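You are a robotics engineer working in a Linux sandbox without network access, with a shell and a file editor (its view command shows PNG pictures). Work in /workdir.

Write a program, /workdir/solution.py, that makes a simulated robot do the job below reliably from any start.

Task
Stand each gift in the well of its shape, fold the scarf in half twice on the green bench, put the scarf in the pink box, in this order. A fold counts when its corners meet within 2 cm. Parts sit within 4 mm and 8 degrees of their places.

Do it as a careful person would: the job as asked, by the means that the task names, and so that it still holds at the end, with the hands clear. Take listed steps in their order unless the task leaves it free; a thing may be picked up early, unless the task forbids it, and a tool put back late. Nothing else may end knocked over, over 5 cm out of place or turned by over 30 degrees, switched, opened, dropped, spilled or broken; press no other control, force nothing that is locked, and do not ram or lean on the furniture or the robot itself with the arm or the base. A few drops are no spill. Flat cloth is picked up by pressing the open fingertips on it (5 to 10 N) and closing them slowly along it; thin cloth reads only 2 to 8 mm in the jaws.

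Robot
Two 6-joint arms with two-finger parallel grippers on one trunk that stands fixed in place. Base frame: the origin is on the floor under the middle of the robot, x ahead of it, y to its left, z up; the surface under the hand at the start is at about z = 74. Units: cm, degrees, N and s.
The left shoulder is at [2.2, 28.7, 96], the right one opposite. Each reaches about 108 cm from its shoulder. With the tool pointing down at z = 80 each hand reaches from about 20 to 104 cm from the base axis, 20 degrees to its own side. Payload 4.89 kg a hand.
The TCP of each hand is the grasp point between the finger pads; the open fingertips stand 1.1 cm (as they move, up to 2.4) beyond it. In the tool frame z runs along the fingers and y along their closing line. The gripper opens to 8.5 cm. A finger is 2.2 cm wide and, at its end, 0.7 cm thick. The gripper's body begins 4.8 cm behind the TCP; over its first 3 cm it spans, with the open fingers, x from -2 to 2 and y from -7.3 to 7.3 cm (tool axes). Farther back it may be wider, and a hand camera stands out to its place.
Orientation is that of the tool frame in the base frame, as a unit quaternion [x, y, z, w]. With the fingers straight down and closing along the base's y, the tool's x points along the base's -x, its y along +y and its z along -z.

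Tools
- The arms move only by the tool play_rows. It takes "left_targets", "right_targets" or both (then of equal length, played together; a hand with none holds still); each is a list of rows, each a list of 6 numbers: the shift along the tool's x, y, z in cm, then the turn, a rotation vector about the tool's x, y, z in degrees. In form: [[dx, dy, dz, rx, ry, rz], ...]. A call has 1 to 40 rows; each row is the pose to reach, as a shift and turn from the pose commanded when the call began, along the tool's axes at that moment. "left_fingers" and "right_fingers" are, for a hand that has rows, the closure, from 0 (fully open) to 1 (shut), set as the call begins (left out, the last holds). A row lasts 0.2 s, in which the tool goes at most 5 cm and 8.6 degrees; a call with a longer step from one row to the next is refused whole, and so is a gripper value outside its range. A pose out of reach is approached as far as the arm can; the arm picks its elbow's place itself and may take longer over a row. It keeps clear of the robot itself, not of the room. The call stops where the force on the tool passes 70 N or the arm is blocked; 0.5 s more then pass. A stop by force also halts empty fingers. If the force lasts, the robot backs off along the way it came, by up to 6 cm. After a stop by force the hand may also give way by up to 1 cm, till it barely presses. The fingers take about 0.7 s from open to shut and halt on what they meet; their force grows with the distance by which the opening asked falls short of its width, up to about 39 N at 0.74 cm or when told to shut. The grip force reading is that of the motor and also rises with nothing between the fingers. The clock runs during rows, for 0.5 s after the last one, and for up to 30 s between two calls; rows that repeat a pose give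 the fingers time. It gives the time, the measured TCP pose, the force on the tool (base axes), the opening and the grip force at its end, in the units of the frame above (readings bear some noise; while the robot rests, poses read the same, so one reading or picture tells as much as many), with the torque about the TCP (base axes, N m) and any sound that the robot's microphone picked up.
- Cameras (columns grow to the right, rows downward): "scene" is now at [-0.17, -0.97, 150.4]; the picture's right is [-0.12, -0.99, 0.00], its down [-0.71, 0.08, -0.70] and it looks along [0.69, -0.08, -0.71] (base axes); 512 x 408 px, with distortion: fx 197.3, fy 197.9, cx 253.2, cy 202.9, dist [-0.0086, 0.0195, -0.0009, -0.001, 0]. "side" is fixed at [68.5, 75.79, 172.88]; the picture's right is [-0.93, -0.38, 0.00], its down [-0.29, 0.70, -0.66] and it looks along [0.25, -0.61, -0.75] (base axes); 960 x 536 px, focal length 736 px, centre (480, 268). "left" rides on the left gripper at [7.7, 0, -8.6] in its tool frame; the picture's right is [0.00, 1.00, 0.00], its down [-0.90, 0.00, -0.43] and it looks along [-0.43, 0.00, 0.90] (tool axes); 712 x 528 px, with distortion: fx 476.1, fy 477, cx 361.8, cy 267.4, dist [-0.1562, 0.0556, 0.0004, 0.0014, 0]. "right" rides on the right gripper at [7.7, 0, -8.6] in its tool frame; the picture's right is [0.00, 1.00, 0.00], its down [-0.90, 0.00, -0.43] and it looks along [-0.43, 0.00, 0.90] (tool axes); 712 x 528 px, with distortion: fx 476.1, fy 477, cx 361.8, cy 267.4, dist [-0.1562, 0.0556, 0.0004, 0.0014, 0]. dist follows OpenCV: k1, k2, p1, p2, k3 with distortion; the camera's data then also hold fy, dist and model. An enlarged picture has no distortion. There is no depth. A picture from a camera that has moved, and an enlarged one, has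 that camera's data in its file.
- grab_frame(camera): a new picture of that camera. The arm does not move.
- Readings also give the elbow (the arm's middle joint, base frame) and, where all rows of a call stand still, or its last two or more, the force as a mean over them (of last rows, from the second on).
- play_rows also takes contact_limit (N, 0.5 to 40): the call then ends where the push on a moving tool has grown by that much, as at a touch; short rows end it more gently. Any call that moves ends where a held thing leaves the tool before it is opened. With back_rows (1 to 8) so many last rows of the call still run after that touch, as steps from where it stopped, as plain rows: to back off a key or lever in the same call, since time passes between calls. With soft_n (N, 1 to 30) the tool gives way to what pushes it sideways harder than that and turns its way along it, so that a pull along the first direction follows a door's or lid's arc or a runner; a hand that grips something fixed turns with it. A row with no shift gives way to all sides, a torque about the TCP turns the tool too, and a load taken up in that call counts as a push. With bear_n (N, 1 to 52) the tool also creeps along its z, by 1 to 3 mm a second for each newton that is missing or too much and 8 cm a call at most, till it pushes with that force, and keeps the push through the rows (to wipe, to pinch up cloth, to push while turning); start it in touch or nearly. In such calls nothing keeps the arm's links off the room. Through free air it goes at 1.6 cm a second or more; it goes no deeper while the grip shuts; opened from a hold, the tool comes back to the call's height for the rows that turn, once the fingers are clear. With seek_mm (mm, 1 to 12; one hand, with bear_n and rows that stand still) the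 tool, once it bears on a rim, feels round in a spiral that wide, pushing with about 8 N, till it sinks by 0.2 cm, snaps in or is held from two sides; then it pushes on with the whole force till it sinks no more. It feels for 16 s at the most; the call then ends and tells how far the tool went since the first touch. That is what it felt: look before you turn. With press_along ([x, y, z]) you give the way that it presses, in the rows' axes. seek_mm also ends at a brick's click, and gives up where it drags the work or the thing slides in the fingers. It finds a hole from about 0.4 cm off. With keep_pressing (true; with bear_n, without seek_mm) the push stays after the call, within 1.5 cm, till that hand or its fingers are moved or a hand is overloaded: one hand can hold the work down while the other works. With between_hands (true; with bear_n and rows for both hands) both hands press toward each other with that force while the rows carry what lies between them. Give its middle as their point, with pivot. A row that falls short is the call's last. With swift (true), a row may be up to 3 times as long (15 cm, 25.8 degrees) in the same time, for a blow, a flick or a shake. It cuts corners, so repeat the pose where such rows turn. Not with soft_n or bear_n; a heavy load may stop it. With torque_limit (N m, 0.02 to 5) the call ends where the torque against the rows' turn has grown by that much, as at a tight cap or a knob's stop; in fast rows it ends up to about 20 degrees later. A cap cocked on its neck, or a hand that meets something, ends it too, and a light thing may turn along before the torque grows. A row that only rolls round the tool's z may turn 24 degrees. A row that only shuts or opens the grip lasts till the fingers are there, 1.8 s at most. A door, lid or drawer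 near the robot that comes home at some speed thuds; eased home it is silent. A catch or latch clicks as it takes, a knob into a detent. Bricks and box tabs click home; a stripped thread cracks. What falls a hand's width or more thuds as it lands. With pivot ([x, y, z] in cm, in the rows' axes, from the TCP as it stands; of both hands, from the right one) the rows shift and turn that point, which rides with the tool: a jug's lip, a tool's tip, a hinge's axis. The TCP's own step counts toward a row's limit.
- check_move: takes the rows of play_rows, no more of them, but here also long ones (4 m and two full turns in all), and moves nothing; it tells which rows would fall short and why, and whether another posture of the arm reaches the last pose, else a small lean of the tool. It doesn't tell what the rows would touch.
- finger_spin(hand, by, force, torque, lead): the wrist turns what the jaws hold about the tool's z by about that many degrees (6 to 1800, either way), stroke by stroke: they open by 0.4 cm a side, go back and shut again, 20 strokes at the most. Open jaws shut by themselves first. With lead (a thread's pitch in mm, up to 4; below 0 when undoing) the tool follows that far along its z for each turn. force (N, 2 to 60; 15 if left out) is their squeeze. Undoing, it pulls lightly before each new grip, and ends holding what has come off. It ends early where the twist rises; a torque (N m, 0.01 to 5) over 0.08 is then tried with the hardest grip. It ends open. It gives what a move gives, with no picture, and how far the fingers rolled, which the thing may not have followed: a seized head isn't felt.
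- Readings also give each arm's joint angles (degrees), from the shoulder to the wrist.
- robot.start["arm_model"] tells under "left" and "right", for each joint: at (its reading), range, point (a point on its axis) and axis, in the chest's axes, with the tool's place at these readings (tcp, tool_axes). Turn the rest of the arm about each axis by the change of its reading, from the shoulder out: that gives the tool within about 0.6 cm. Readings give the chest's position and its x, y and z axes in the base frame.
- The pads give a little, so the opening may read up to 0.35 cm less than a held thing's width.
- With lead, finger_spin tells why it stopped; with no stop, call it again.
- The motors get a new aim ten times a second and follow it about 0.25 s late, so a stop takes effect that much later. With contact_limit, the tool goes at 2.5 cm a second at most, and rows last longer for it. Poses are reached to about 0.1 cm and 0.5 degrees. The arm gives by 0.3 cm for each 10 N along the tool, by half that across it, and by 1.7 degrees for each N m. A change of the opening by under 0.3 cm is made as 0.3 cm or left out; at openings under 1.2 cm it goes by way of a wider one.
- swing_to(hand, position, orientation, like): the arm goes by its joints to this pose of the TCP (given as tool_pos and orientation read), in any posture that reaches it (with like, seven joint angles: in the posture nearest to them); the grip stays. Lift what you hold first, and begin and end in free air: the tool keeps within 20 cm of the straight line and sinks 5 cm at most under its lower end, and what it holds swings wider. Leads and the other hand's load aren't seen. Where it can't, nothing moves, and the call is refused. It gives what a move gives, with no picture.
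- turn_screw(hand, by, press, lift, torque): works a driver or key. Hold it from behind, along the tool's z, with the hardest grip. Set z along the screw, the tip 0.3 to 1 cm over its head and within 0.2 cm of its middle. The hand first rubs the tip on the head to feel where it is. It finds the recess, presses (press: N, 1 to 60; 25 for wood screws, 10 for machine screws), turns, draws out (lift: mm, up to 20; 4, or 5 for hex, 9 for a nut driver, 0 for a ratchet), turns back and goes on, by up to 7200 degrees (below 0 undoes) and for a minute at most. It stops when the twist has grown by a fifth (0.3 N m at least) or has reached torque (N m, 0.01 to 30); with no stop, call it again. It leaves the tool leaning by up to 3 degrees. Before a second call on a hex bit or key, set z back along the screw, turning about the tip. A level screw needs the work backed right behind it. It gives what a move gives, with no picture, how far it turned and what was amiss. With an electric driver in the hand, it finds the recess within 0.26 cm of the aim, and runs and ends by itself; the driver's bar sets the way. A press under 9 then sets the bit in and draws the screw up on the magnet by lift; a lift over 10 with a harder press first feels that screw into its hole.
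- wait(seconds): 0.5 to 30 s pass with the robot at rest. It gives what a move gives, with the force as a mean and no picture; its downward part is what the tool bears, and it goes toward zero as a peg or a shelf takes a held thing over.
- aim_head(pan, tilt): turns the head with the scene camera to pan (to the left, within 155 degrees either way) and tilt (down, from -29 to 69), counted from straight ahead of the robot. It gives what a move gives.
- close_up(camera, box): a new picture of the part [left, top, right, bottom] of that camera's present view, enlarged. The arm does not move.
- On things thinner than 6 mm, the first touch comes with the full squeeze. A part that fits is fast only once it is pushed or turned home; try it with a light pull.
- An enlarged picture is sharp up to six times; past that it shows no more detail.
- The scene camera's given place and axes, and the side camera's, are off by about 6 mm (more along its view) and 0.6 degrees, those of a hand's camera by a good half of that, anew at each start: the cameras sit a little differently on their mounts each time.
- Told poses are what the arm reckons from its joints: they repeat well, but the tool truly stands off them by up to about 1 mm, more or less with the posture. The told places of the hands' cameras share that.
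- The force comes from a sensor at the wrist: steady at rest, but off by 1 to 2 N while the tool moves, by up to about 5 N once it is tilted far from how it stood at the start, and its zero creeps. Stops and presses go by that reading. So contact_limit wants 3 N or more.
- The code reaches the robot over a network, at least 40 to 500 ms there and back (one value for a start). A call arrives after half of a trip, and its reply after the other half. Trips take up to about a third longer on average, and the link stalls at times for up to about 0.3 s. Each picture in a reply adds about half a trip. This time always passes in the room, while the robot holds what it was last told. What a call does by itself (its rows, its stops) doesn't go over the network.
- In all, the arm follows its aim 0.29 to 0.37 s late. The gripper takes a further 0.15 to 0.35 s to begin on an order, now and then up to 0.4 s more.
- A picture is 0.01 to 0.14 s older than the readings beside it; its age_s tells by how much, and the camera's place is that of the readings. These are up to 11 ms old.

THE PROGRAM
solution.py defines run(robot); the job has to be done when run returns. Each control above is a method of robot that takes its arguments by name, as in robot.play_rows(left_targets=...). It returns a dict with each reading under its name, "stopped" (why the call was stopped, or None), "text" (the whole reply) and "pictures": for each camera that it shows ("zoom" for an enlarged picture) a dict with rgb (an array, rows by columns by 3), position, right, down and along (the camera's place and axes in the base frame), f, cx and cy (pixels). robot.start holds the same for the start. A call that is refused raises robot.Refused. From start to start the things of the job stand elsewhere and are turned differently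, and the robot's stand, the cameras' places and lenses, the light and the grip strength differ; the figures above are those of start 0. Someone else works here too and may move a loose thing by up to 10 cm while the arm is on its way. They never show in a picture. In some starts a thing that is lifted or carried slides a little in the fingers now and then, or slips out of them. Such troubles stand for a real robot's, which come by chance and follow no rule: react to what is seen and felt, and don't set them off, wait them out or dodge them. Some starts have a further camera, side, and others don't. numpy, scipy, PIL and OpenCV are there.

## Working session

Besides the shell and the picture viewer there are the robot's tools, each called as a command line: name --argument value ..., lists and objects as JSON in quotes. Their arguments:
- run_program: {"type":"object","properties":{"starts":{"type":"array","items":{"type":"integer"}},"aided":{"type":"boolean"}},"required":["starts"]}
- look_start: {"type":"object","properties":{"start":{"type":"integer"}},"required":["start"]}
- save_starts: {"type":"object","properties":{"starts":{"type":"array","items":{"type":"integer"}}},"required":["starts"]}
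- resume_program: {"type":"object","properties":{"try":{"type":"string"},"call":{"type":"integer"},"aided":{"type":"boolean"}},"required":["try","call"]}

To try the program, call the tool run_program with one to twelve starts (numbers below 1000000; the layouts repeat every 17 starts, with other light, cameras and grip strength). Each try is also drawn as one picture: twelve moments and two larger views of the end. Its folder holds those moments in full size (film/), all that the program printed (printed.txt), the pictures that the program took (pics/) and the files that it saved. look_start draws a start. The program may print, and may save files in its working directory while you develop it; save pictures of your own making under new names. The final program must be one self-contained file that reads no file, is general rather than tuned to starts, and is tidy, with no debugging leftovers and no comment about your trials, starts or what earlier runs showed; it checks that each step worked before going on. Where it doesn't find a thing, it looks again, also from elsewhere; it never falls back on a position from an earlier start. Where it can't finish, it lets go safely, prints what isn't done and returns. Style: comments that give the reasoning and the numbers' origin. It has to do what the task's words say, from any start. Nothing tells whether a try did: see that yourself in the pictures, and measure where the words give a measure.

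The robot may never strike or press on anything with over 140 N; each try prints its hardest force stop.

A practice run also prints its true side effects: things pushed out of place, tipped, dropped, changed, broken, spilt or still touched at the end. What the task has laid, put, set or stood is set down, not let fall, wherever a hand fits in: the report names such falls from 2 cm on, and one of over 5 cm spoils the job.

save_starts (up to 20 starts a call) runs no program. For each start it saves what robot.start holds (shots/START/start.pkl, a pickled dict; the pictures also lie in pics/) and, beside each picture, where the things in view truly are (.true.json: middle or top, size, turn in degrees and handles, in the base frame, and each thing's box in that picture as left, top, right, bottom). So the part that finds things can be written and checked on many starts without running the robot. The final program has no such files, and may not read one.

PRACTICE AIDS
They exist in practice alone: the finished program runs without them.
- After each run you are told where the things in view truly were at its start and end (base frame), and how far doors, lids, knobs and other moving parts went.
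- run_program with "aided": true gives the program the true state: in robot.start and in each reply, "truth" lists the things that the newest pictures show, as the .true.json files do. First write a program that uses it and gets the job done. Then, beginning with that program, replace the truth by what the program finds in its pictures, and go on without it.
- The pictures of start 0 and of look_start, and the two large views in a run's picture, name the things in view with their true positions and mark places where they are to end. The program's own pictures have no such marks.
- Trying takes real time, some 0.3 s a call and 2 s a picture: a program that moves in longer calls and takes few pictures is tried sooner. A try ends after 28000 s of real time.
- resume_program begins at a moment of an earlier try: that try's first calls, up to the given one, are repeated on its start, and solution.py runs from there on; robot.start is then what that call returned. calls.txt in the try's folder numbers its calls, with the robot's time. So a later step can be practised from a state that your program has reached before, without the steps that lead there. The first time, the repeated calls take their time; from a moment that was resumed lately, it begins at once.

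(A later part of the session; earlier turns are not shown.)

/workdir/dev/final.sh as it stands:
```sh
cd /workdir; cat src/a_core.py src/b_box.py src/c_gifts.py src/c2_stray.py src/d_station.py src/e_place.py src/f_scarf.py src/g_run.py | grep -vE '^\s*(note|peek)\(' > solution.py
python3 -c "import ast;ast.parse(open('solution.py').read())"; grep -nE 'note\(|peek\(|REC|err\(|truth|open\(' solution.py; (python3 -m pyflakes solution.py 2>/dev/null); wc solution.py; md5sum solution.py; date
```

```bash
cd /workdir && cat src/f_scarf.py src/g_run.py
```

```text
# ---------------------------------------------------------------- steps 2 and 3: the scarf
# A pinch from above gathers the cloth and crumples its corners. So the hem to be lifted is first slid out over the
# bench's front edge, where the jaws can take it flat, by its two faces.
# Poses are in the bench's frame: its origin is on that edge, x leads in over the bench, y to the left.

BOTH = ("left", "right")
SCARF = 36.0            # its side, measured in pictures
OVERHANG = 2.4          # so much of it stands out over the edge; it droops by 0.7 cm then, and hangs down from 4 cm on
WORK_Y = 22.5           # turned about its middle, the folded scarf sweeps 20 cm round it and has to clear the box
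PRESS = 7.5             # each hand's push on the cloth that it slides: within the 5 to 10 N, as the reading is 2 N off
CELL = 0.15             # of the plan views


class Piece:
    """The scarf as it lies: the smallest rectangle round it, and its two near corners."""

    def __init__(self, points):
        (x, y), sides, angle = cv2.minAreaRect(points[:, :2].astype(np.float32))
        sides = np.add(sides, CELL)             # the points are the middles of cells
        self.depth, self.width = sides if abs(wrap(angle, 180)) < 45 else sides[::-1]
        self.pose = Pose([x, y, 0], turn("z", wrap(angle, 90)))
        # Ripples bend the hems, so each corner is taken from the 4 cm of hem on either side of it.
        local = self.pose.inv().apply(points)
        self.corners = {}
        for hand, side in SIDE.items():
            inward = np.c_[local[:, 0] + self.depth / 2, self.width / 2 - side * local[:, 1]]
            x, y = (np.median([inward[np.abs(inward[:, 1 - axis] - at) < 0.3, axis].min(initial=9)
                               for at in (1.8, 2.6, 3.4)]) for axis in (0, 1))
            self.corners[hand] = self.pose.apply([x - CELL / 2 - self.depth / 2, side * (self.width / 2 - y + CELL / 2), 0])
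        across = self.corners["left"] - self.corners["right"]
        self.hem = Pose(self.corners["right"] + across / 2, turn("z", -np.degrees(np.arctan2(across[0], across[1]))))

    def measures(self, depth, width):
        """Corners that miss each other by 2 cm make a fold 1 cm too deep, or 2 cm too wide."""
        return abs(self.depth - depth) < 1.2 and abs(self.width - width) < 2.0


def jaws_ahead(hand, pitch, toe=0.0):
    """One finger over the other, pitched up from straight down; the camera is outside, the tips toed in."""
    return turn("y", -pitch) * turn("x", -SIDE[hand] * toe) * fingers_down(-90 * SIDE[hand])


def pressing(x, y, yaw, lean=0.0):
    """The open fingertips on the cloth at this place."""
    return tips_at([x, y, 0], fingers_down(yaw, lean), FULL_OPENING)


def largest_patch(mask):
    count, labels, stats, _ = cv2.connectedComponentsWithStats(mask.astype(np.uint8))
    return labels == 1 + stats[1:, cv2.CC_STAT_AREA].argmax() if count > 1 else np.zeros(mask.shape, bool)


def border(grid, inside, shown):
    """The straight line on which `inside` begins, going down the grid's rows: a point and a direction, or None."""
    rows, columns = inside.argmax(0), np.arange(inside.shape[1])
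    clear = (rows > 0) & shown[rows - 1, columns]
    if clear.sum() > len(columns) / 2:
        slope, first = theilslopes(rows[clear] - 0.5, columns[clear], method="joint")[:2]
        down, across = grid[1, 0] - grid[0, 0], grid[0, 1] - grid[0, 0]
        if np.median(np.abs(first + slope * columns - rows + 0.5)[clear]) * np.linalg.norm(down) < 0.2:
            return grid[0, 0] + first * down, unit(across + slope * down)
    return None


def frame_on(line, y):
    """The frame with its y axis on this line and its origin at this y."""
    point, way = line
    return Pose(point + way * (y - point[1]) / way[1], turn("z", -np.degrees(np.arctan(way[0] / way[1]))))


class ScarfFolder:
    def __init__(self, station):
        self.station, self.arms = station, station.arms
        self.frame = self.find_edge()

    # ---- looking

    def plan_tints(self, view, grid):
        """The tints at these points against the bench's, and which of the points the picture shows."""
        pixels = view.project(grid)
        tints = tint(sample(view.tones, pixels)) - self.station.bench_tint(view)
        return cv2.GaussianBlur(tints.astype(np.float32), (0, 0), 1), view.shows(pixels) & (pixels[..., 1] < FINGER_ROW)

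    def blue_at(self, view, grid):
        """Which of these points of the bench's frame have the scarf's tint, and which the picture shows."""
        tints, shown = self.plan_tints(view, self.frame.apply(grid.reshape(-1, 3)).reshape(grid.shape))
        return shown & (tints[..., 1] > 0.42), shown        # its border and ground have 0.8, white and pink under 0.3

    def find_edge(self):
        """The bench's frame: on the line where the green ends before the box, abreast of the box's left wall."""
        box = self.station.box
        y = box.apply([0, BOX_SIZE[1] / 2, 0])[1]
        for ahead in (-20, -28, -14):
            place = box.p + [ahead, 8, 0]
            grid = plan_grid(place + [-5, 0, 0], (12, 16), CELL)
            tints, shown = self.plan_tints(self.station.look_at(place, 36, 0), grid)
            line = border(grid, largest_patch(shown & (np.linalg.norm(tints, axis=-1) < 0.13)), shown)
            if line:
                note("edge", frame_on(line, y).p[0] + CELL / 2, y, line[1][0] / line[1][1])
                return frame_on(line, y)
        raise Trouble("the bench's front edge was not found")

    def far_corner(self, expected):
        """From over the half-made fold: the far right corner, as a frame with its y axis along the far hem."""
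        view = self.station.look()
        grids = (plan_grid(expected + [0, 7.5, 0], (4, 6), CELL / 3)[::-1],
                 plan_grid(expected + [-4.5, 0, 0], (2.5, 3.5), CELL / 3).swapaxes(0, 1))
        hem, side = (border(grid, *self.blue_at(view, grid)) for grid in grids)
        note("  far corner", expected, hem and frame_on(hem, expected[1]).p, hem and frame_on(hem, 0).yaw, side and side[0][1] + side[1][1] * (expected[0] - side[0][0]) / side[1][0])
        if not (hem and side):
            return Pose(expected)
        return frame_on(hem, side[0][1] + side[1][1] * (expected[0] - side[0][0]) / side[1][0])

    def measure(self, near, height=0.1):
        """Looks at the scarf, from more places if need be, till all of its outline has been seen."""
        self.station.park("left")
        grid = plan_grid(np.array([30.0, 10.0, height]), (37.5, 45), CELL)
        box = self.frame.inv() * self.station.box
        known = grid[..., 1] < box.apply([0, INSERT_EDGE - 1, 0])[1]        # the gifts' colours are kept out
        blue = np.zeros(known.shape, bool)
        elsewhere = [np.array([x, y, 0.0]) for x, y in ((15, 25), (40, 25), (10, -10), (45, -10))]
        for _ in range(5):
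            view = self.station.look_at(self.frame.apply(near + np.array([5, -5, 0])), 46, 24)
            seen_blue, shown = self.blue_at(view, grid)
            blue |= seen_blue & ~known
            known |= shown
            patch = cv2.morphologyEx(blue.astype(np.uint8), cv2.MORPH_OPEN, np.ones((3, 3)))
            patch = largest_patch(cv2.morphologyEx(patch, cv2.MORPH_CLOSE, np.ones((11, 11))))   # bridges the stripe
            unseen = (cv2.dilate(patch.astype(np.uint8), np.ones((7, 7))) > 0) & ~known
            if patch.sum() * CELL ** 2 < 40:
                near = elsewhere.pop(0) if elsewhere else near
            elif unseen.any():
                near = np.median(grid[unseen], 0)
            else:
                piece = Piece(grid[patch])
                note("  piece", piece.pose.p[:2], round(piece.pose.yaw, 1), round(piece.depth, 2), round(piece.width, 2), "near", piece.corners["left"][:2], piece.corners["right"][:2], "views", _ + 1)
                peek(self, "true", False)
                return piece
        raise Trouble("the scarf was not found")

    # ---- sliding it over the bench

    def on_bench(self, paths):
        return {hand: [self.frame * pose for pose in path] for hand, path in paths.items()}

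    def close_in(self, goals, opening):
        """Brings the hands to these poses, each from its own side, so that the arms keep clear of each other."""
        for hand in sorted(goals, reverse=True):        # the right hand first: it is still over the scarf, looking
            self.station.travel(hand, goals[hand] + [0, 10 * SIDE[hand], 0], opening)
        self.arms.go({hand: [goal] * 2 for hand, goal in goals.items()})

    def hands_off(self, hands=BOTH):
        """Lifts the hands and parts them again. They halt in between, as the cloth may else be swept along."""
        self.arms.go({hand: [self.arms.pose(hand) + 2 * UP] for hand in hands}, step=1)
        shifts = {hand: ([0, 0, 1.5], [-1, 3 * SIDE[hand], 6], [-3, 10 * SIDE[hand], 9]) for hand in hands}
        self.arms.go({hand: [self.arms.pose(hand) + shift for shift in shifts[hand]] for hand in hands}, step=3)

    def slide(self, grips, way, spread=0.0):
        """Presses the open fingertips on the scarf and takes it along `way`, a list of its poses.

        `grips` are the hands' poses in the scarf's own frame; `spread` moves them apart to draw it smooth.
        """
        self.close_in({hand: self.frame * way[0] * grip + 5 * UP for hand, grip in grips.items()}, FULL_OPENING)
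        self.arms.go(self.on_bench({hand: [way[0] * grip + 1.6 * UP] * 2 for hand, grip in grips.items()}), step=3)
        paths = {}
        for hand, grip in grips.items():
            self.arms.touch(hand, 3.0)
            grip = grip.at_height(self.arms.pose(hand).p[2] - self.frame.p[2])
            # The first three rows stand still while the push builds up.
            paths[hand] = [way[0] * grip] * 3 + [pose * (grip + [0, SIDE[hand] * spread, 0]) for pose in way[1:]]
        self.arms.move(self.on_bench(paths), step=1.5, bear_n=PRESS)        # how far it came along, the next picture tells
        note("  slid", None, [(self.arms.now[h + "_wrist_force"], self.arms.pose(h).p - (self.frame * paths[h][-1]).p) for h in paths])
        peek(self, "pressed")
        self.hands_off()

    def line_up(self, piece, grips, spread=0.0):
        """Slides the scarf till its near corners stand out over the edge. Returns how it lies then.

        `grips(outward)` gives the hands' poses from the middle of the near hem.
        """
        goal = Pose([-OVERHANG, WORK_Y, 0])
        for attempt in range(5):
            stands_out = all(abs(corner[0] + OVERHANG) < 0.5 for corner in piece.corners.values())
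            if stands_out and abs(piece.hem.p[1] - WORK_Y) < 2 and (attempt or not spread):
                return piece
            self.slide(grips(piece.hem.p[0] > -OVERHANG - 1), [piece.hem, goal], spread)
            piece = self.measure(goal.p + [piece.depth / 2, 0, 0])
        raise Trouble("the scarf could not be lined up with the bench's edge")

    def quarter_turn(self, piece, grips, xs):
        """Turns the piece clockwise till its right side hangs over the edge; its middle passes through `xs` meanwhile."""
        shares = np.linspace(0, 1, 11)          # the cloth ends 0.3 cm behind the fingers
        xs = np.interp(shares, np.linspace(0, 1, len(xs) + 2), [piece.pose.p[0], *xs, piece.width / 2 - OVERHANG - 0.3])
        ys = np.interp(shares, [0, 0.3], [piece.pose.p[1], WORK_Y])
        self.slide(grips, [Pose([x, y, 0], turn("z", piece.pose.yaw * (1 - share) - 90 * share))
                           for x, y, share in zip(xs, ys, shares)])
        turned = {hand: Pose([piece.width / 2, 0, 0], turn("z", -90)) * grip for hand, grip in grips.items()}
        return self.measure(np.array([piece.width / 2, WORK_Y, 0])), lambda outward: turned

    # ---- lifting it

    def take_hem(self, spots, rotation):
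        """Shuts each hand on the overhanging cloth, its fingertips at its (x, y). Tells whether all caught it.

        `rotation(hand, pitch)` is how the hand is turned; at over 56 degrees the left wrist may meet the trunk.
        """
        def at(out, z, pitch=56):
            return {hand: self.frame * tips_at([min(x - out, -0.1), y, z], rotation(hand, pitch))      # short of the edge
                    for hand, (x, y) in spots.items()}

        def through(*stations):
            return {hand: [poses[hand] for poses in stations] for hand in spots}

        self.close_in(at(1, 14, 25), 7.25)
        self.arms.go(through(at(0.5, 3, 49), at(0.5, 3, 49)))
        # Closing, the lower finger would meet the drooping hem end on and tuck it under. So it first goes below it,
        # close to the bench, and lifts it level; then the hand draws back by as much as that finger still comes forward.
        under, lifted, shut = at(-3, -0.6), at(-0.55, 0.6), at(0, 0.4)
        self.arms.go(through(at(0, -0.6), at(0, -0.6), under, under), step=1.5)
        self.arms.move(through(*[under] * 4), opening=2.5)
        peek(self, "under")
        self.arms.move(through(lifted, lifted), step=0.5)
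        peek(self, "lifted")
        self.arms.move(through(*[shut] * 5), opening=0.0)
        note("  hem", [(self.arms.opening(h), self.arms.now[h + "_wrist_force"], self.arms.pose(h).p - shut[h].p) for h in spots])
        peek(self, "gripped")
        if all(0.06 < self.arms.opening(hand) < 1.0 for hand in spots):         # cloth reads 0.15, nothing 0
            return True
        self.arms.set_jaws(spots, 7.25)
        self.arms.go(through(at(0.5, 3, 49), at(1, 14, 25)))
        self.hands_off(spots)
        return False

    def bring_to_grip(self, piece, grips, spread, spots, rotation):
        """Lines the piece up and takes its hem at `spots(piece)`; where the jaws miss it, looks and tries again."""
        for _ in range(3):
            piece = self.line_up(piece, grips, spread)
            if self.take_hem(spots(piece), rotation):
                return spots(piece)
            piece = self.measure(piece.pose.p)
        raise Trouble("the jaws did not catch the scarf's hem")

    def fold(self, piece, grips, spread, bite, toe, short):
        """Lays the near corners on the far ones.

        `bite` is how much of them goes into the jaws, `short` how far before the far corners the jaws let go.
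        """
        def inside_corners(piece):
            return {hand: (x + bite, y - 1.6 * SIDE[hand]) for hand, (x, y, _) in piece.corners.items()}

        spots = self.bring_to_grip(piece, grips, spread, inside_corners, lambda hand, pitch: jaws_ahead(hand, pitch, toe))
        side = spots["right"][1] - 1.6

        def follow(origin, way, step):
            paths = {hand: [origin * tips_at([x, spots[hand][1] - side, z], jaws_ahead(hand, pitch, toe))
                            for x, z, pitch in way] for hand in BOTH}
            self.arms.go(self.on_bench(paths), step=step)

        # Drawn out taut, the scarf slides toward the robot till its middle lies some 2.3 cm in from the edge.
        out = (-12.5, 6.5, 18)          # x, z and pitch
        follow(Pose([0, side, 0]), [(-3.2, 1.2, 42), out, out], 1.5)
        far = Pose([SCARF - bite - np.hypot(*out[:2]) - 0.25, side, 0])         # the last is its sag
        # The way over leaves the cloth 3 cm of slack, so that the crease lags behind its place till the last stroke.
        top = (2, 13.5, 16)
        follow(far + [-SCARF / 2, 0, 0], [(-13.3, 8, 18), (-9.1, 11.6, 18), (-3.8, 13.5, 18), top, top], 2)
        far = self.far_corner(far.p + 0.1 * UP).at_height(0)
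        peek(self, "top", False)
        # Held closer to the bench, the corners would be bent round the fingertips and stay curled. From here the last
        # 4 cm of cloth lean over and lie down flat, as far beyond the fingertips as these are high.
        end = (-short, 3.1, -8)
        follow(far, [(-11.6, 11.7, 5), (-7.6, 9, 0), (-5, 6, -5), (-1 - short, 4.2, -8), end, end], 2)
        peek(self, "over")
        self.arms.move({hand: [self.arms.pose(hand)] * 4 for hand in BOTH}, opening=FULL_OPENING)
        self.hands_off()
        return self.measure(np.array([11, WORK_Y, 0]))

    # ---- the three steps

    def first_fold(self):
        def grips(outward):         # cloth that is pushed ahead of the fingers ripples, so they hold its leading side
            return {hand: pressing(4.5 if outward else SCARF - 4.5, 11.5 * SIDE[hand], 0) for hand in BOTH}

        piece = self.fold(self.measure(np.array([18.0, 25.0, 0.0])), grips, spread=0.45, bite=1.2, toe=0, short=2.25)
        if not piece.measures(SCARF / 2, SCARF):
            raise Trouble("the corners of the first fold do not meet")
        return piece

    def second_fold(self, piece):
        # Each hand has a fingertip near the open corners, where the lower layer would else lag behind and pucker.
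        ends = {"left": pressing(3.3, 11, -45), "right": pressing(2.2, -14, 90)}
        piece, grips = self.quarter_turn(piece, ends, (16.3, 18.4, 18.8, 18.0))
        piece = self.fold(piece, grips, spread=0, bite=1.12, toe=15, short=2.25)
        if not piece.measures(SCARF / 2, SCARF / 2):
            raise Trouble("the corners of the second fold do not meet")
        return piece

    def pack(self, piece):
        """Takes all four layers near their open corner and lays the scarf in the box, far corner first."""
        # One hand turns it, both fingertips along the open side; flattening the creases would push the top layer out.
        piece, grips = self.quarter_turn(piece, {"right": pressing(1.2, -3.5, 90)}, (11.8, 10.6, 9.0))
        note("TURNED", self.arms.now["clock"], REC.n)
        self.station.follow_box()
        start = self.bring_to_grip(piece, grips, 0, lambda piece: {"right": (-0.3, piece.corners["right"][1] + 3.2)},
                                   lambda hand, pitch: jaws_ahead("left", pitch))["right"]
        start = np.array([*start, 0.4])

        # Hanging from there, the scarf runs away from the fingers at 32 degrees to its side. It is bent about the
        # level line across that way, so that it neither twists nor fans out.
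        def hung(point, bend, yaw=0):
            bent = Rotation.from_rotvec(bend * heading(32 + 90), degrees=True) * jaws_ahead("left", 90)
            return tips_at(point, turn("z", yaw) * bent)

        lift = [hung(start + along * heading(32) + up * UP, bend)
                for along, up, bend in ((0.5, 4, 40), (4.5, 12, 70), (7, 19, 85), (7, 24, 85))]
        self.arms.go(self.on_bench({"right": lift}), step=2)
        peek(self, "hang")
        box, end = self.station.box, COMPARTMENT + [5.1, -5.7, 0]
        lay = [box * hung(end + along * heading(32 + 90) + up * UP, bend, 90)
               for along, up, bend in ((28, 24, 85), (26, 20, 85), (19, 16, 80), (12, 10, 75), (5, 5.2, 70))]
        last = [box * tips_at(end + shift, turn("z", 90) * jaws_ahead("left", pitch))
                for shift, pitch in (([0, 0, 2.4], 22), ([0, -1.5, 6], 20), ([0, -2, 14], 10))]
        self.arms.go({"right": lay[:2]}, step=2.5, swing=6)
        self.arms.go({"right": lay[2:] + last[:1]}, step=1.5)
        peek(self, "laid")
        self.arms.move({"right": last[:1] * 4}, opening=5)
        self.arms.go({"right": last[1:]}, step=2)
        piece = self.measure(self.frame.inv().apply(box.apply(COMPARTMENT)), BOX_FLOOR + 0.3)
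        outline = (box.inv() * self.frame * piece.pose).apply(along_outline(rectangle(piece.depth, piece.width), 0, 2)[0])
        note("  in box", np.abs(outline - COMPARTMENT).max(0))
        if np.abs(outline - COMPARTMENT).max() > BOX_SIZE[0] / 2 or not piece.measures(SCARF / 2, SCARF / 2):
            raise Trouble("the scarf does not lie folded inside the box")


# ---------------------------------------------------------------- the job

def run(robot):
    station = Station(robot)
    to_do = ["standing the gifts in their wells", "the first fold", "the second fold", "putting the scarf in the box"]
    try:
        station.survey()
        GiftPlacer(station).run()
        to_do.pop(0)
        folder = ScarfFolder(station)
        piece = folder.first_fold()
        note("FOLD 1", station.arms.now["clock"], REC.n)
        to_do.pop(0)
        piece = folder.second_fold(piece)
        note("FOLD 2", station.arms.now["clock"], REC.n)
        to_do.pop(0)
        folder.pack(piece)
        note("DONE", station.arms.now["clock"], REC.n)
    except (Trouble, robot.Refused) as trouble:
        note("TROUBLE", trouble, REC.n)
        print(f"Not done: {', '.join(to_do)}. Reason: {trouble}.")
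    try:
        station.clear_hands()
    except (Trouble, robot.Refused) as trouble:
        print(f"The hands could not be parked: {trouble}.")
```

```bash
cd /workdir && cat src/a_core.py
```

```text
"""Stands the seven gifts in their wells, folds the scarf in half twice and lays it in the pink box.

The box is found by matching a drawing of it. Its wells then calibrate the right hand's camera, which measures all else.
Each gift is known by its outline and tint, and is looked at again before the grip, in the jaws and in its well; one that
has been moved or has fallen is found anew and stood up. The scarf is slid till a hem stands out over the bench's edge,
taken there by its two faces and laid over; its outline is measured after every step.

Lengths are in cm, angles in degrees and forces in N, in the robot's base frame unless a section says otherwise.
"""
import contextlib
import copy
import itertools

import cv2
import numpy as np
from scipy.optimize import least_squares
from scipy.spatial import cKDTree
from scipy.spatial.distance import cdist
from scipy.spatial.transform import Rotation
from scipy.stats import theilslopes

UP = np.array([0.0, 0.0, 1.0])
SIDE = {"left": 1, "right": -1}
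FULL_OPENING = 8.5
CAMERA = np.array([7.7, 0.0, -8.6])     # in the tool's frame


class Trouble(Exception):
    """A step did not work out."""


def report(trouble):
    print(f"Trying again, as {trouble}.")


def turn(axis, angle):
    return Rotation.from_euler(axis, angle, degrees=True)


def heading(angle):
    return turn("z", angle).apply([1.0, 0.0, 0.0])


def wrap(angle, period=360.0):
    return (angle + period / 2) % period - period / 2


class Pose:
    """A place and an orientation; a * b is b, given in a's axes, in the frame that holds a."""

    def __init__(self, p=(0, 0, 0), r=None):
        self.p = np.array(p, float)
        self.r = Rotation.identity() if r is None else r

    def __mul__(self, other):
        return Pose(self.apply(other.p), self.r * other.r)

    def __add__(self, shift):
        return Pose(self.p + shift, self.r)

    def apply(self, points):
        return self.p + self.r.apply(points)

    def inv(self):
        return Pose(-self.r.inv().apply(self.p), self.r.inv())

    def at_height(self, z):
        return Pose([self.p[0], self.p[1], z], self.r)

    @property
    def yaw(self):
        x = self.r.apply([1, 0, 0])
        return np.degrees(np.arctan2(x[1], x[0]))

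    @property
    def tilt(self):
        return np.degrees(np.arccos(np.clip(self.r.apply(UP)[2], -1, 1)))


# ---------------------------------------------------------------- the hands

def fingers_down(yaw=0.0, lean=0.0):
    """At yaw 0 the jaws close along y and the camera is on the robot's side; lean tips the fingers away from it."""
    return turn("z", yaw) * turn("y", -lean) * Rotation.from_quat([0, 1, 0, 0])


def tip_length(opening):
    """How far the fingertips stand beyond the TCP; measured by touching the bench at these openings."""
    return np.interp(opening, [0, 1.7, 3.0, 4.3, 6.4, 8.5], [2.44, 2.42, 2.37, 2.22, 1.8, 1.1])


def tips_at(point, rotation, opening=0.0):
    """The TCP pose that puts the middle between the fingertips at this point."""
    return Pose(np.asarray(point, float) - rotation.apply(UP) * tip_length(opening), rotation)


def camera_at(point, yaw=0.0, slant=0.0):
    """The TCP pose that puts the hand's camera at this point, looking `slant` ahead of straight down."""
    rotation = fingers_down(yaw, slant - 25.5)      # on its mount the camera slants by 25.5 degrees
    return Pose(np.asarray(point, float) - rotation.apply(CAMERA), rotation)


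class Arms:
    """Moves the hands along straight lines between poses and keeps the newest readings."""

    def __init__(self, robot):
        self.robot = robot
        self.now = robot.start
        self.asked = {hand: FULL_OPENING for hand in SIDE}

    def pose(self, hand):
        return Pose(self.now[hand + "_tool_pos"], Rotation.from_quat(self.now[hand + "_orientation"]))

    def opening(self, hand):
        return self.now[hand + "_grip_width"]

    def grips_gift(self, hand):
        return self.opening(hand) > max(self.asked[hand], 1.0) + 0.4

    def steps(self, hand, poses):
        back = self.pose(hand).inv()
        steps = [back * pose for pose in poses]
        return [[float(v) for v in (*s.p, *s.r.as_rotvec(degrees=True))] for s in steps]

    def move(self, paths, step=4.5, swing=8.0, opening=None, **options):
        """Takes each hand through its list of poses, at `step` cm and `swing` degrees a row at most.

        A pose given twice is a short halt, which keeps the lagging arm from cutting that corner.
        Returns why the move was stopped, or None.
        """
        def length(leg):        # in rows
            return max(np.linalg.norm(leg.p) / step, np.degrees(leg.r.magnitude()) / swing)

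        last, rows = {hand: self.pose(hand) for hand in paths}, []
        for goals in zip(*paths.values()):
            legs = {hand: last[hand].inv() * goal for hand, goal in zip(paths, goals)}
            count = max(1, int(np.ceil(max(map(length, legs.values())))))
            rows += [{hand: last[hand] * Pose(leg.p * share, Rotation.from_rotvec(leg.r.as_rotvec() * share))
                      for hand, leg in legs.items()} for share in np.arange(1, count + 1) / count]
            last = rows[-1]
        if opening is not None:
            self.asked.update(dict.fromkeys(paths, opening))
            options.update({hand + "_fingers": float(np.clip(1 - opening / FULL_OPENING, 0, 1)) for hand in paths})
        while rows:
            batch, rows = rows[:40], rows[40:]          # a call's limit
            targets = {hand + "_targets": self.steps(hand, [row[hand] for row in batch]) for hand in paths}
            self.now = self.robot.play_rows(**targets, **options)
            if "left the tool" in (self.now["stopped"] or "") and all(self.opening(hand) > 7 for hand in paths):
                # Wide open jaws have lost nothing: they came off the cloth they pressed. On from the nearest row.
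                gaps = [sum(length(self.pose(hand).inv() * pose) for hand, pose in row.items()) for row in batch]
                rows = batch[np.argmin(gaps):] + rows
            elif self.now["stopped"]:
                return self.now["stopped"]
        return None

    def go(self, paths, **options):
        """A move through free air: nothing may stop it, and it has to arrive."""
        stopped = self.move(paths, **options)
        if stopped:
            raise Trouble("a move was stopped: " + stopped)
        for hand, path in paths.items():
            if np.linalg.norm(self.pose(hand).p - path[-1].p) > 2.0:
                raise Trouble(f"the {hand} hand did not get to {np.round(path[-1].p)}")

    def settle(self, hand, goal):
        """Poses are reached to 1 mm but told to 0.1 mm, so what is left over can be taken out."""
        for _ in range(3):
            left_over = self.pose(hand).inv() * goal
            if np.linalg.norm(left_over.p) < 0.035 and np.degrees(left_over.r.magnitude()) < 0.5:
                return
            self.go({hand: [goal, goal]})

    def set_jaws(self, hands, opening):
        self.move({hand: [self.pose(hand)] for hand in hands}, opening=opening)

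    def touch(self, hand, depth):
        """Goes down slowly by `depth` at most, till the tool meets something."""
        if not self.move({hand: [self.pose(hand) + -depth * UP]}, step=0.3, contact_limit=3.5):
            raise Trouble(f"the {hand} hand met no surface")

    def reaches(self, hand, poses):
        answer = self.robot.check_move(**{hand + "_targets": self.steps(hand, poses)})
        return "every row is in reach" in answer["text"]


# ---------------------------------------------------------------- pictures

class View:
    """A picture with its camera. `mount` is how the camera sits off its told place: shift and turn in its own axes."""

    def __init__(self, picture, mount=np.zeros(6)):
        self.picture = picture
        told = np.array([picture["right"], picture["down"], picture["along"]], float)
        self.origin = np.array(picture["position"], float) + mount[:3] @ told
        self.axes = Rotation.from_rotvec(mount[3:], degrees=True).as_matrix() @ told
        self.focal = np.array([picture["f"], picture.get("fy") or picture["f"]])
        self.centre = np.array([picture["cx"], picture["cy"]])
        self.lens = np.zeros(5) if picture.get("dist") is None else np.array(picture["dist"], float)
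        self.size = np.array(picture["rgb"].shape[1::-1])
        self.told = Pose(picture["position"], Rotation.from_matrix(told.T))
        self._tones = None

    @property
    def tones(self):
        """Log colours: in them shade, exposure and a colour cast are mere offsets."""
        if self._tones is None:
            self._tones = np.log(cv2.GaussianBlur(self.picture["rgb"].astype(np.float32), (0, 0), 0.8) + 8)
        return self._tones

    def project(self, points):
        local = (np.asarray(points) - self.origin) @ self.axes.T
        x, y = np.moveaxis(np.clip(local[..., :2] / np.maximum(local[..., 2:], 0.1), -3, 3), -1, 0)
        k1, k2, p1, p2, k3 = self.lens
        rr = x * x + y * y
        scale = 1 + rr * (k1 + rr * (k2 + rr * k3))
        bent = [x * scale + 2 * p1 * x * y + p2 * (rr + 2 * x * x), y * scale + p1 * (rr + 2 * y * y) + 2 * p2 * x * y]
        return self.centre + self.focal * np.stack(bent, -1)

    def shows(self, pixels, margin=3):
        return ((pixels > margin) & (pixels < self.size - 1 - margin)).all(-1)


def sample(image, pixels):
    """The image's values at these (column, row) places, in an array of their shape."""
    flat = pixels.reshape(-1, 2).astype(np.float32)
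    count, width = len(flat), 1024                              # remap wants a 2-D list of places
    grid = np.resize(flat, (-(-count // width), width, 2))
    values = cv2.remap(image, grid, None, cv2.INTER_LINEAR, borderMode=cv2.BORDER_REPLICATE)
    return values.reshape((-1,) + image.shape[2:])[:count].reshape(pixels.shape[:-1] + image.shape[2:])


def plan_grid(centre, half, pitch):
    """Points of a level plane round `centre`: x grows with the row, y with the column."""
    xs, ys = (np.arange(-round(h / pitch), round(h / pitch) + 1) * pitch for h in half)
    return np.stack(np.meshgrid(xs, ys, [0.0], indexing="ij"), -1)[:, :, 0] + centre


def unit(vectors):
    return vectors / np.maximum(np.linalg.norm(vectors, axis=-1, keepdims=True), 1e-9)


def edge_normals(view, points, along):
    """Pixels of points on edges that run `along`, and the unit normals to these edges in the picture."""
    pixels = view.project(points)
    tangent = unit(view.project(points + 0.01 * along) - pixels)
    return pixels, tangent[..., ::-1] * [1, -1]


def strongest_step(view, pixels, normals, reach, strength):
    """Looks `reach` pixels either way along each normal for the strongest step in tone.

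    Returns where it is, to a fraction of a pixel, and how strong; `strength` rates the changes in tone.
    """
    offsets = np.arange(-reach - 1.5, reach + 1.6, 0.5)
    tones = sample(view.tones, pixels[:, None] + normals[:, None] * offsets[:, None])
    steps = strength(tones[:, 4:] - tones[:, :-4])
    best, each = steps[:, 1:-1].argmax(1) + 1, np.arange(len(pixels))
    before, peak, after = steps[each, best - 1], steps[each, best], steps[each, best + 1]
    offset = offsets[best + 2] + 0.25 * np.clip((before - after) / np.minimum(before - 2 * peak + after, -1e-6), -1, 1)
    return pixels + normals * offset[:, None], peak * view.shows(pixels, reach + 2)


# ---------------------------------------------------------------- shapes

def rectangle(x, y, bevel=0.0):
    """Outlines run anticlockwise, seen from above."""
    half = np.array([[x / 2, y / 2 - bevel], [x / 2 - bevel, y / 2], [bevel - x / 2, y / 2], [-x / 2, y / 2 - bevel]])
    corners = np.vstack([half, -half])
    return corners if bevel else corners[::2]


def oval(x, y, sides=16):
    angles = np.arange(sides) * 2 * np.pi / sides
    return np.c_[-np.sin(angles) * x / 2, np.cos(angles) * y / 2]


def along_outline(outline, z, pitch):
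    """Points about `pitch` apart on a level outline, and its direction at each."""
    points, directions = [], []
    for a, b in zip(outline, np.roll(outline, -1, 0)):
        count = max(1, int(np.linalg.norm(b - a) / pitch))
        points += [[*(a + (b - a) * share), z] for share in (np.arange(count) + 0.5) / count]
        directions += [[*unit(b - a), 0.0]] * count
    return np.array(points), np.array(directions)
```

```bash
cd /workdir && sed -i 's/spread=0, bite=1.12, toe=15, short=2.25/spread=0, bite=1.2, toe=15, short=2.3/' src/f_scarf.py && sh dev/final.sh && cp solution.py dev/final_v2.py && diff dev/final_v1.py dev/final_v2.py
```

```text
 1410  9546 76692 solution.py
42fc9203f98480e74428f06bf580b04b  solution.py
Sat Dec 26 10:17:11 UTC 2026
1221,1222c1221,1223
<         """Lifts the hands and parts them again."""
<         shifts = {hand: ([0, 0, 3], [-1, 3 * SIDE[hand], 8], [-3, 10 * SIDE[hand], 11]) for hand in hands}
---
>         """Lifts the hands and parts them again. They halt in between, as the cloth may else be swept along."""
>         self.arms.go({hand: [self.arms.pose(hand) + 2 * UP] for hand in hands}, step=1)
>         shifts = {hand: ([0, 0, 1.5], [-1, 3 * SIDE[hand], 6], [-3, 10 * SIDE[hand], 9]) for hand in hands}
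1351c1352
<         piece = self.fold(piece, grips, spread=0, bite=1.35, toe=15, short=2.45)
---
>         piece = self.fold(piece, grips, spread=0, bite=1.2, toe=15, short=2.3)
```

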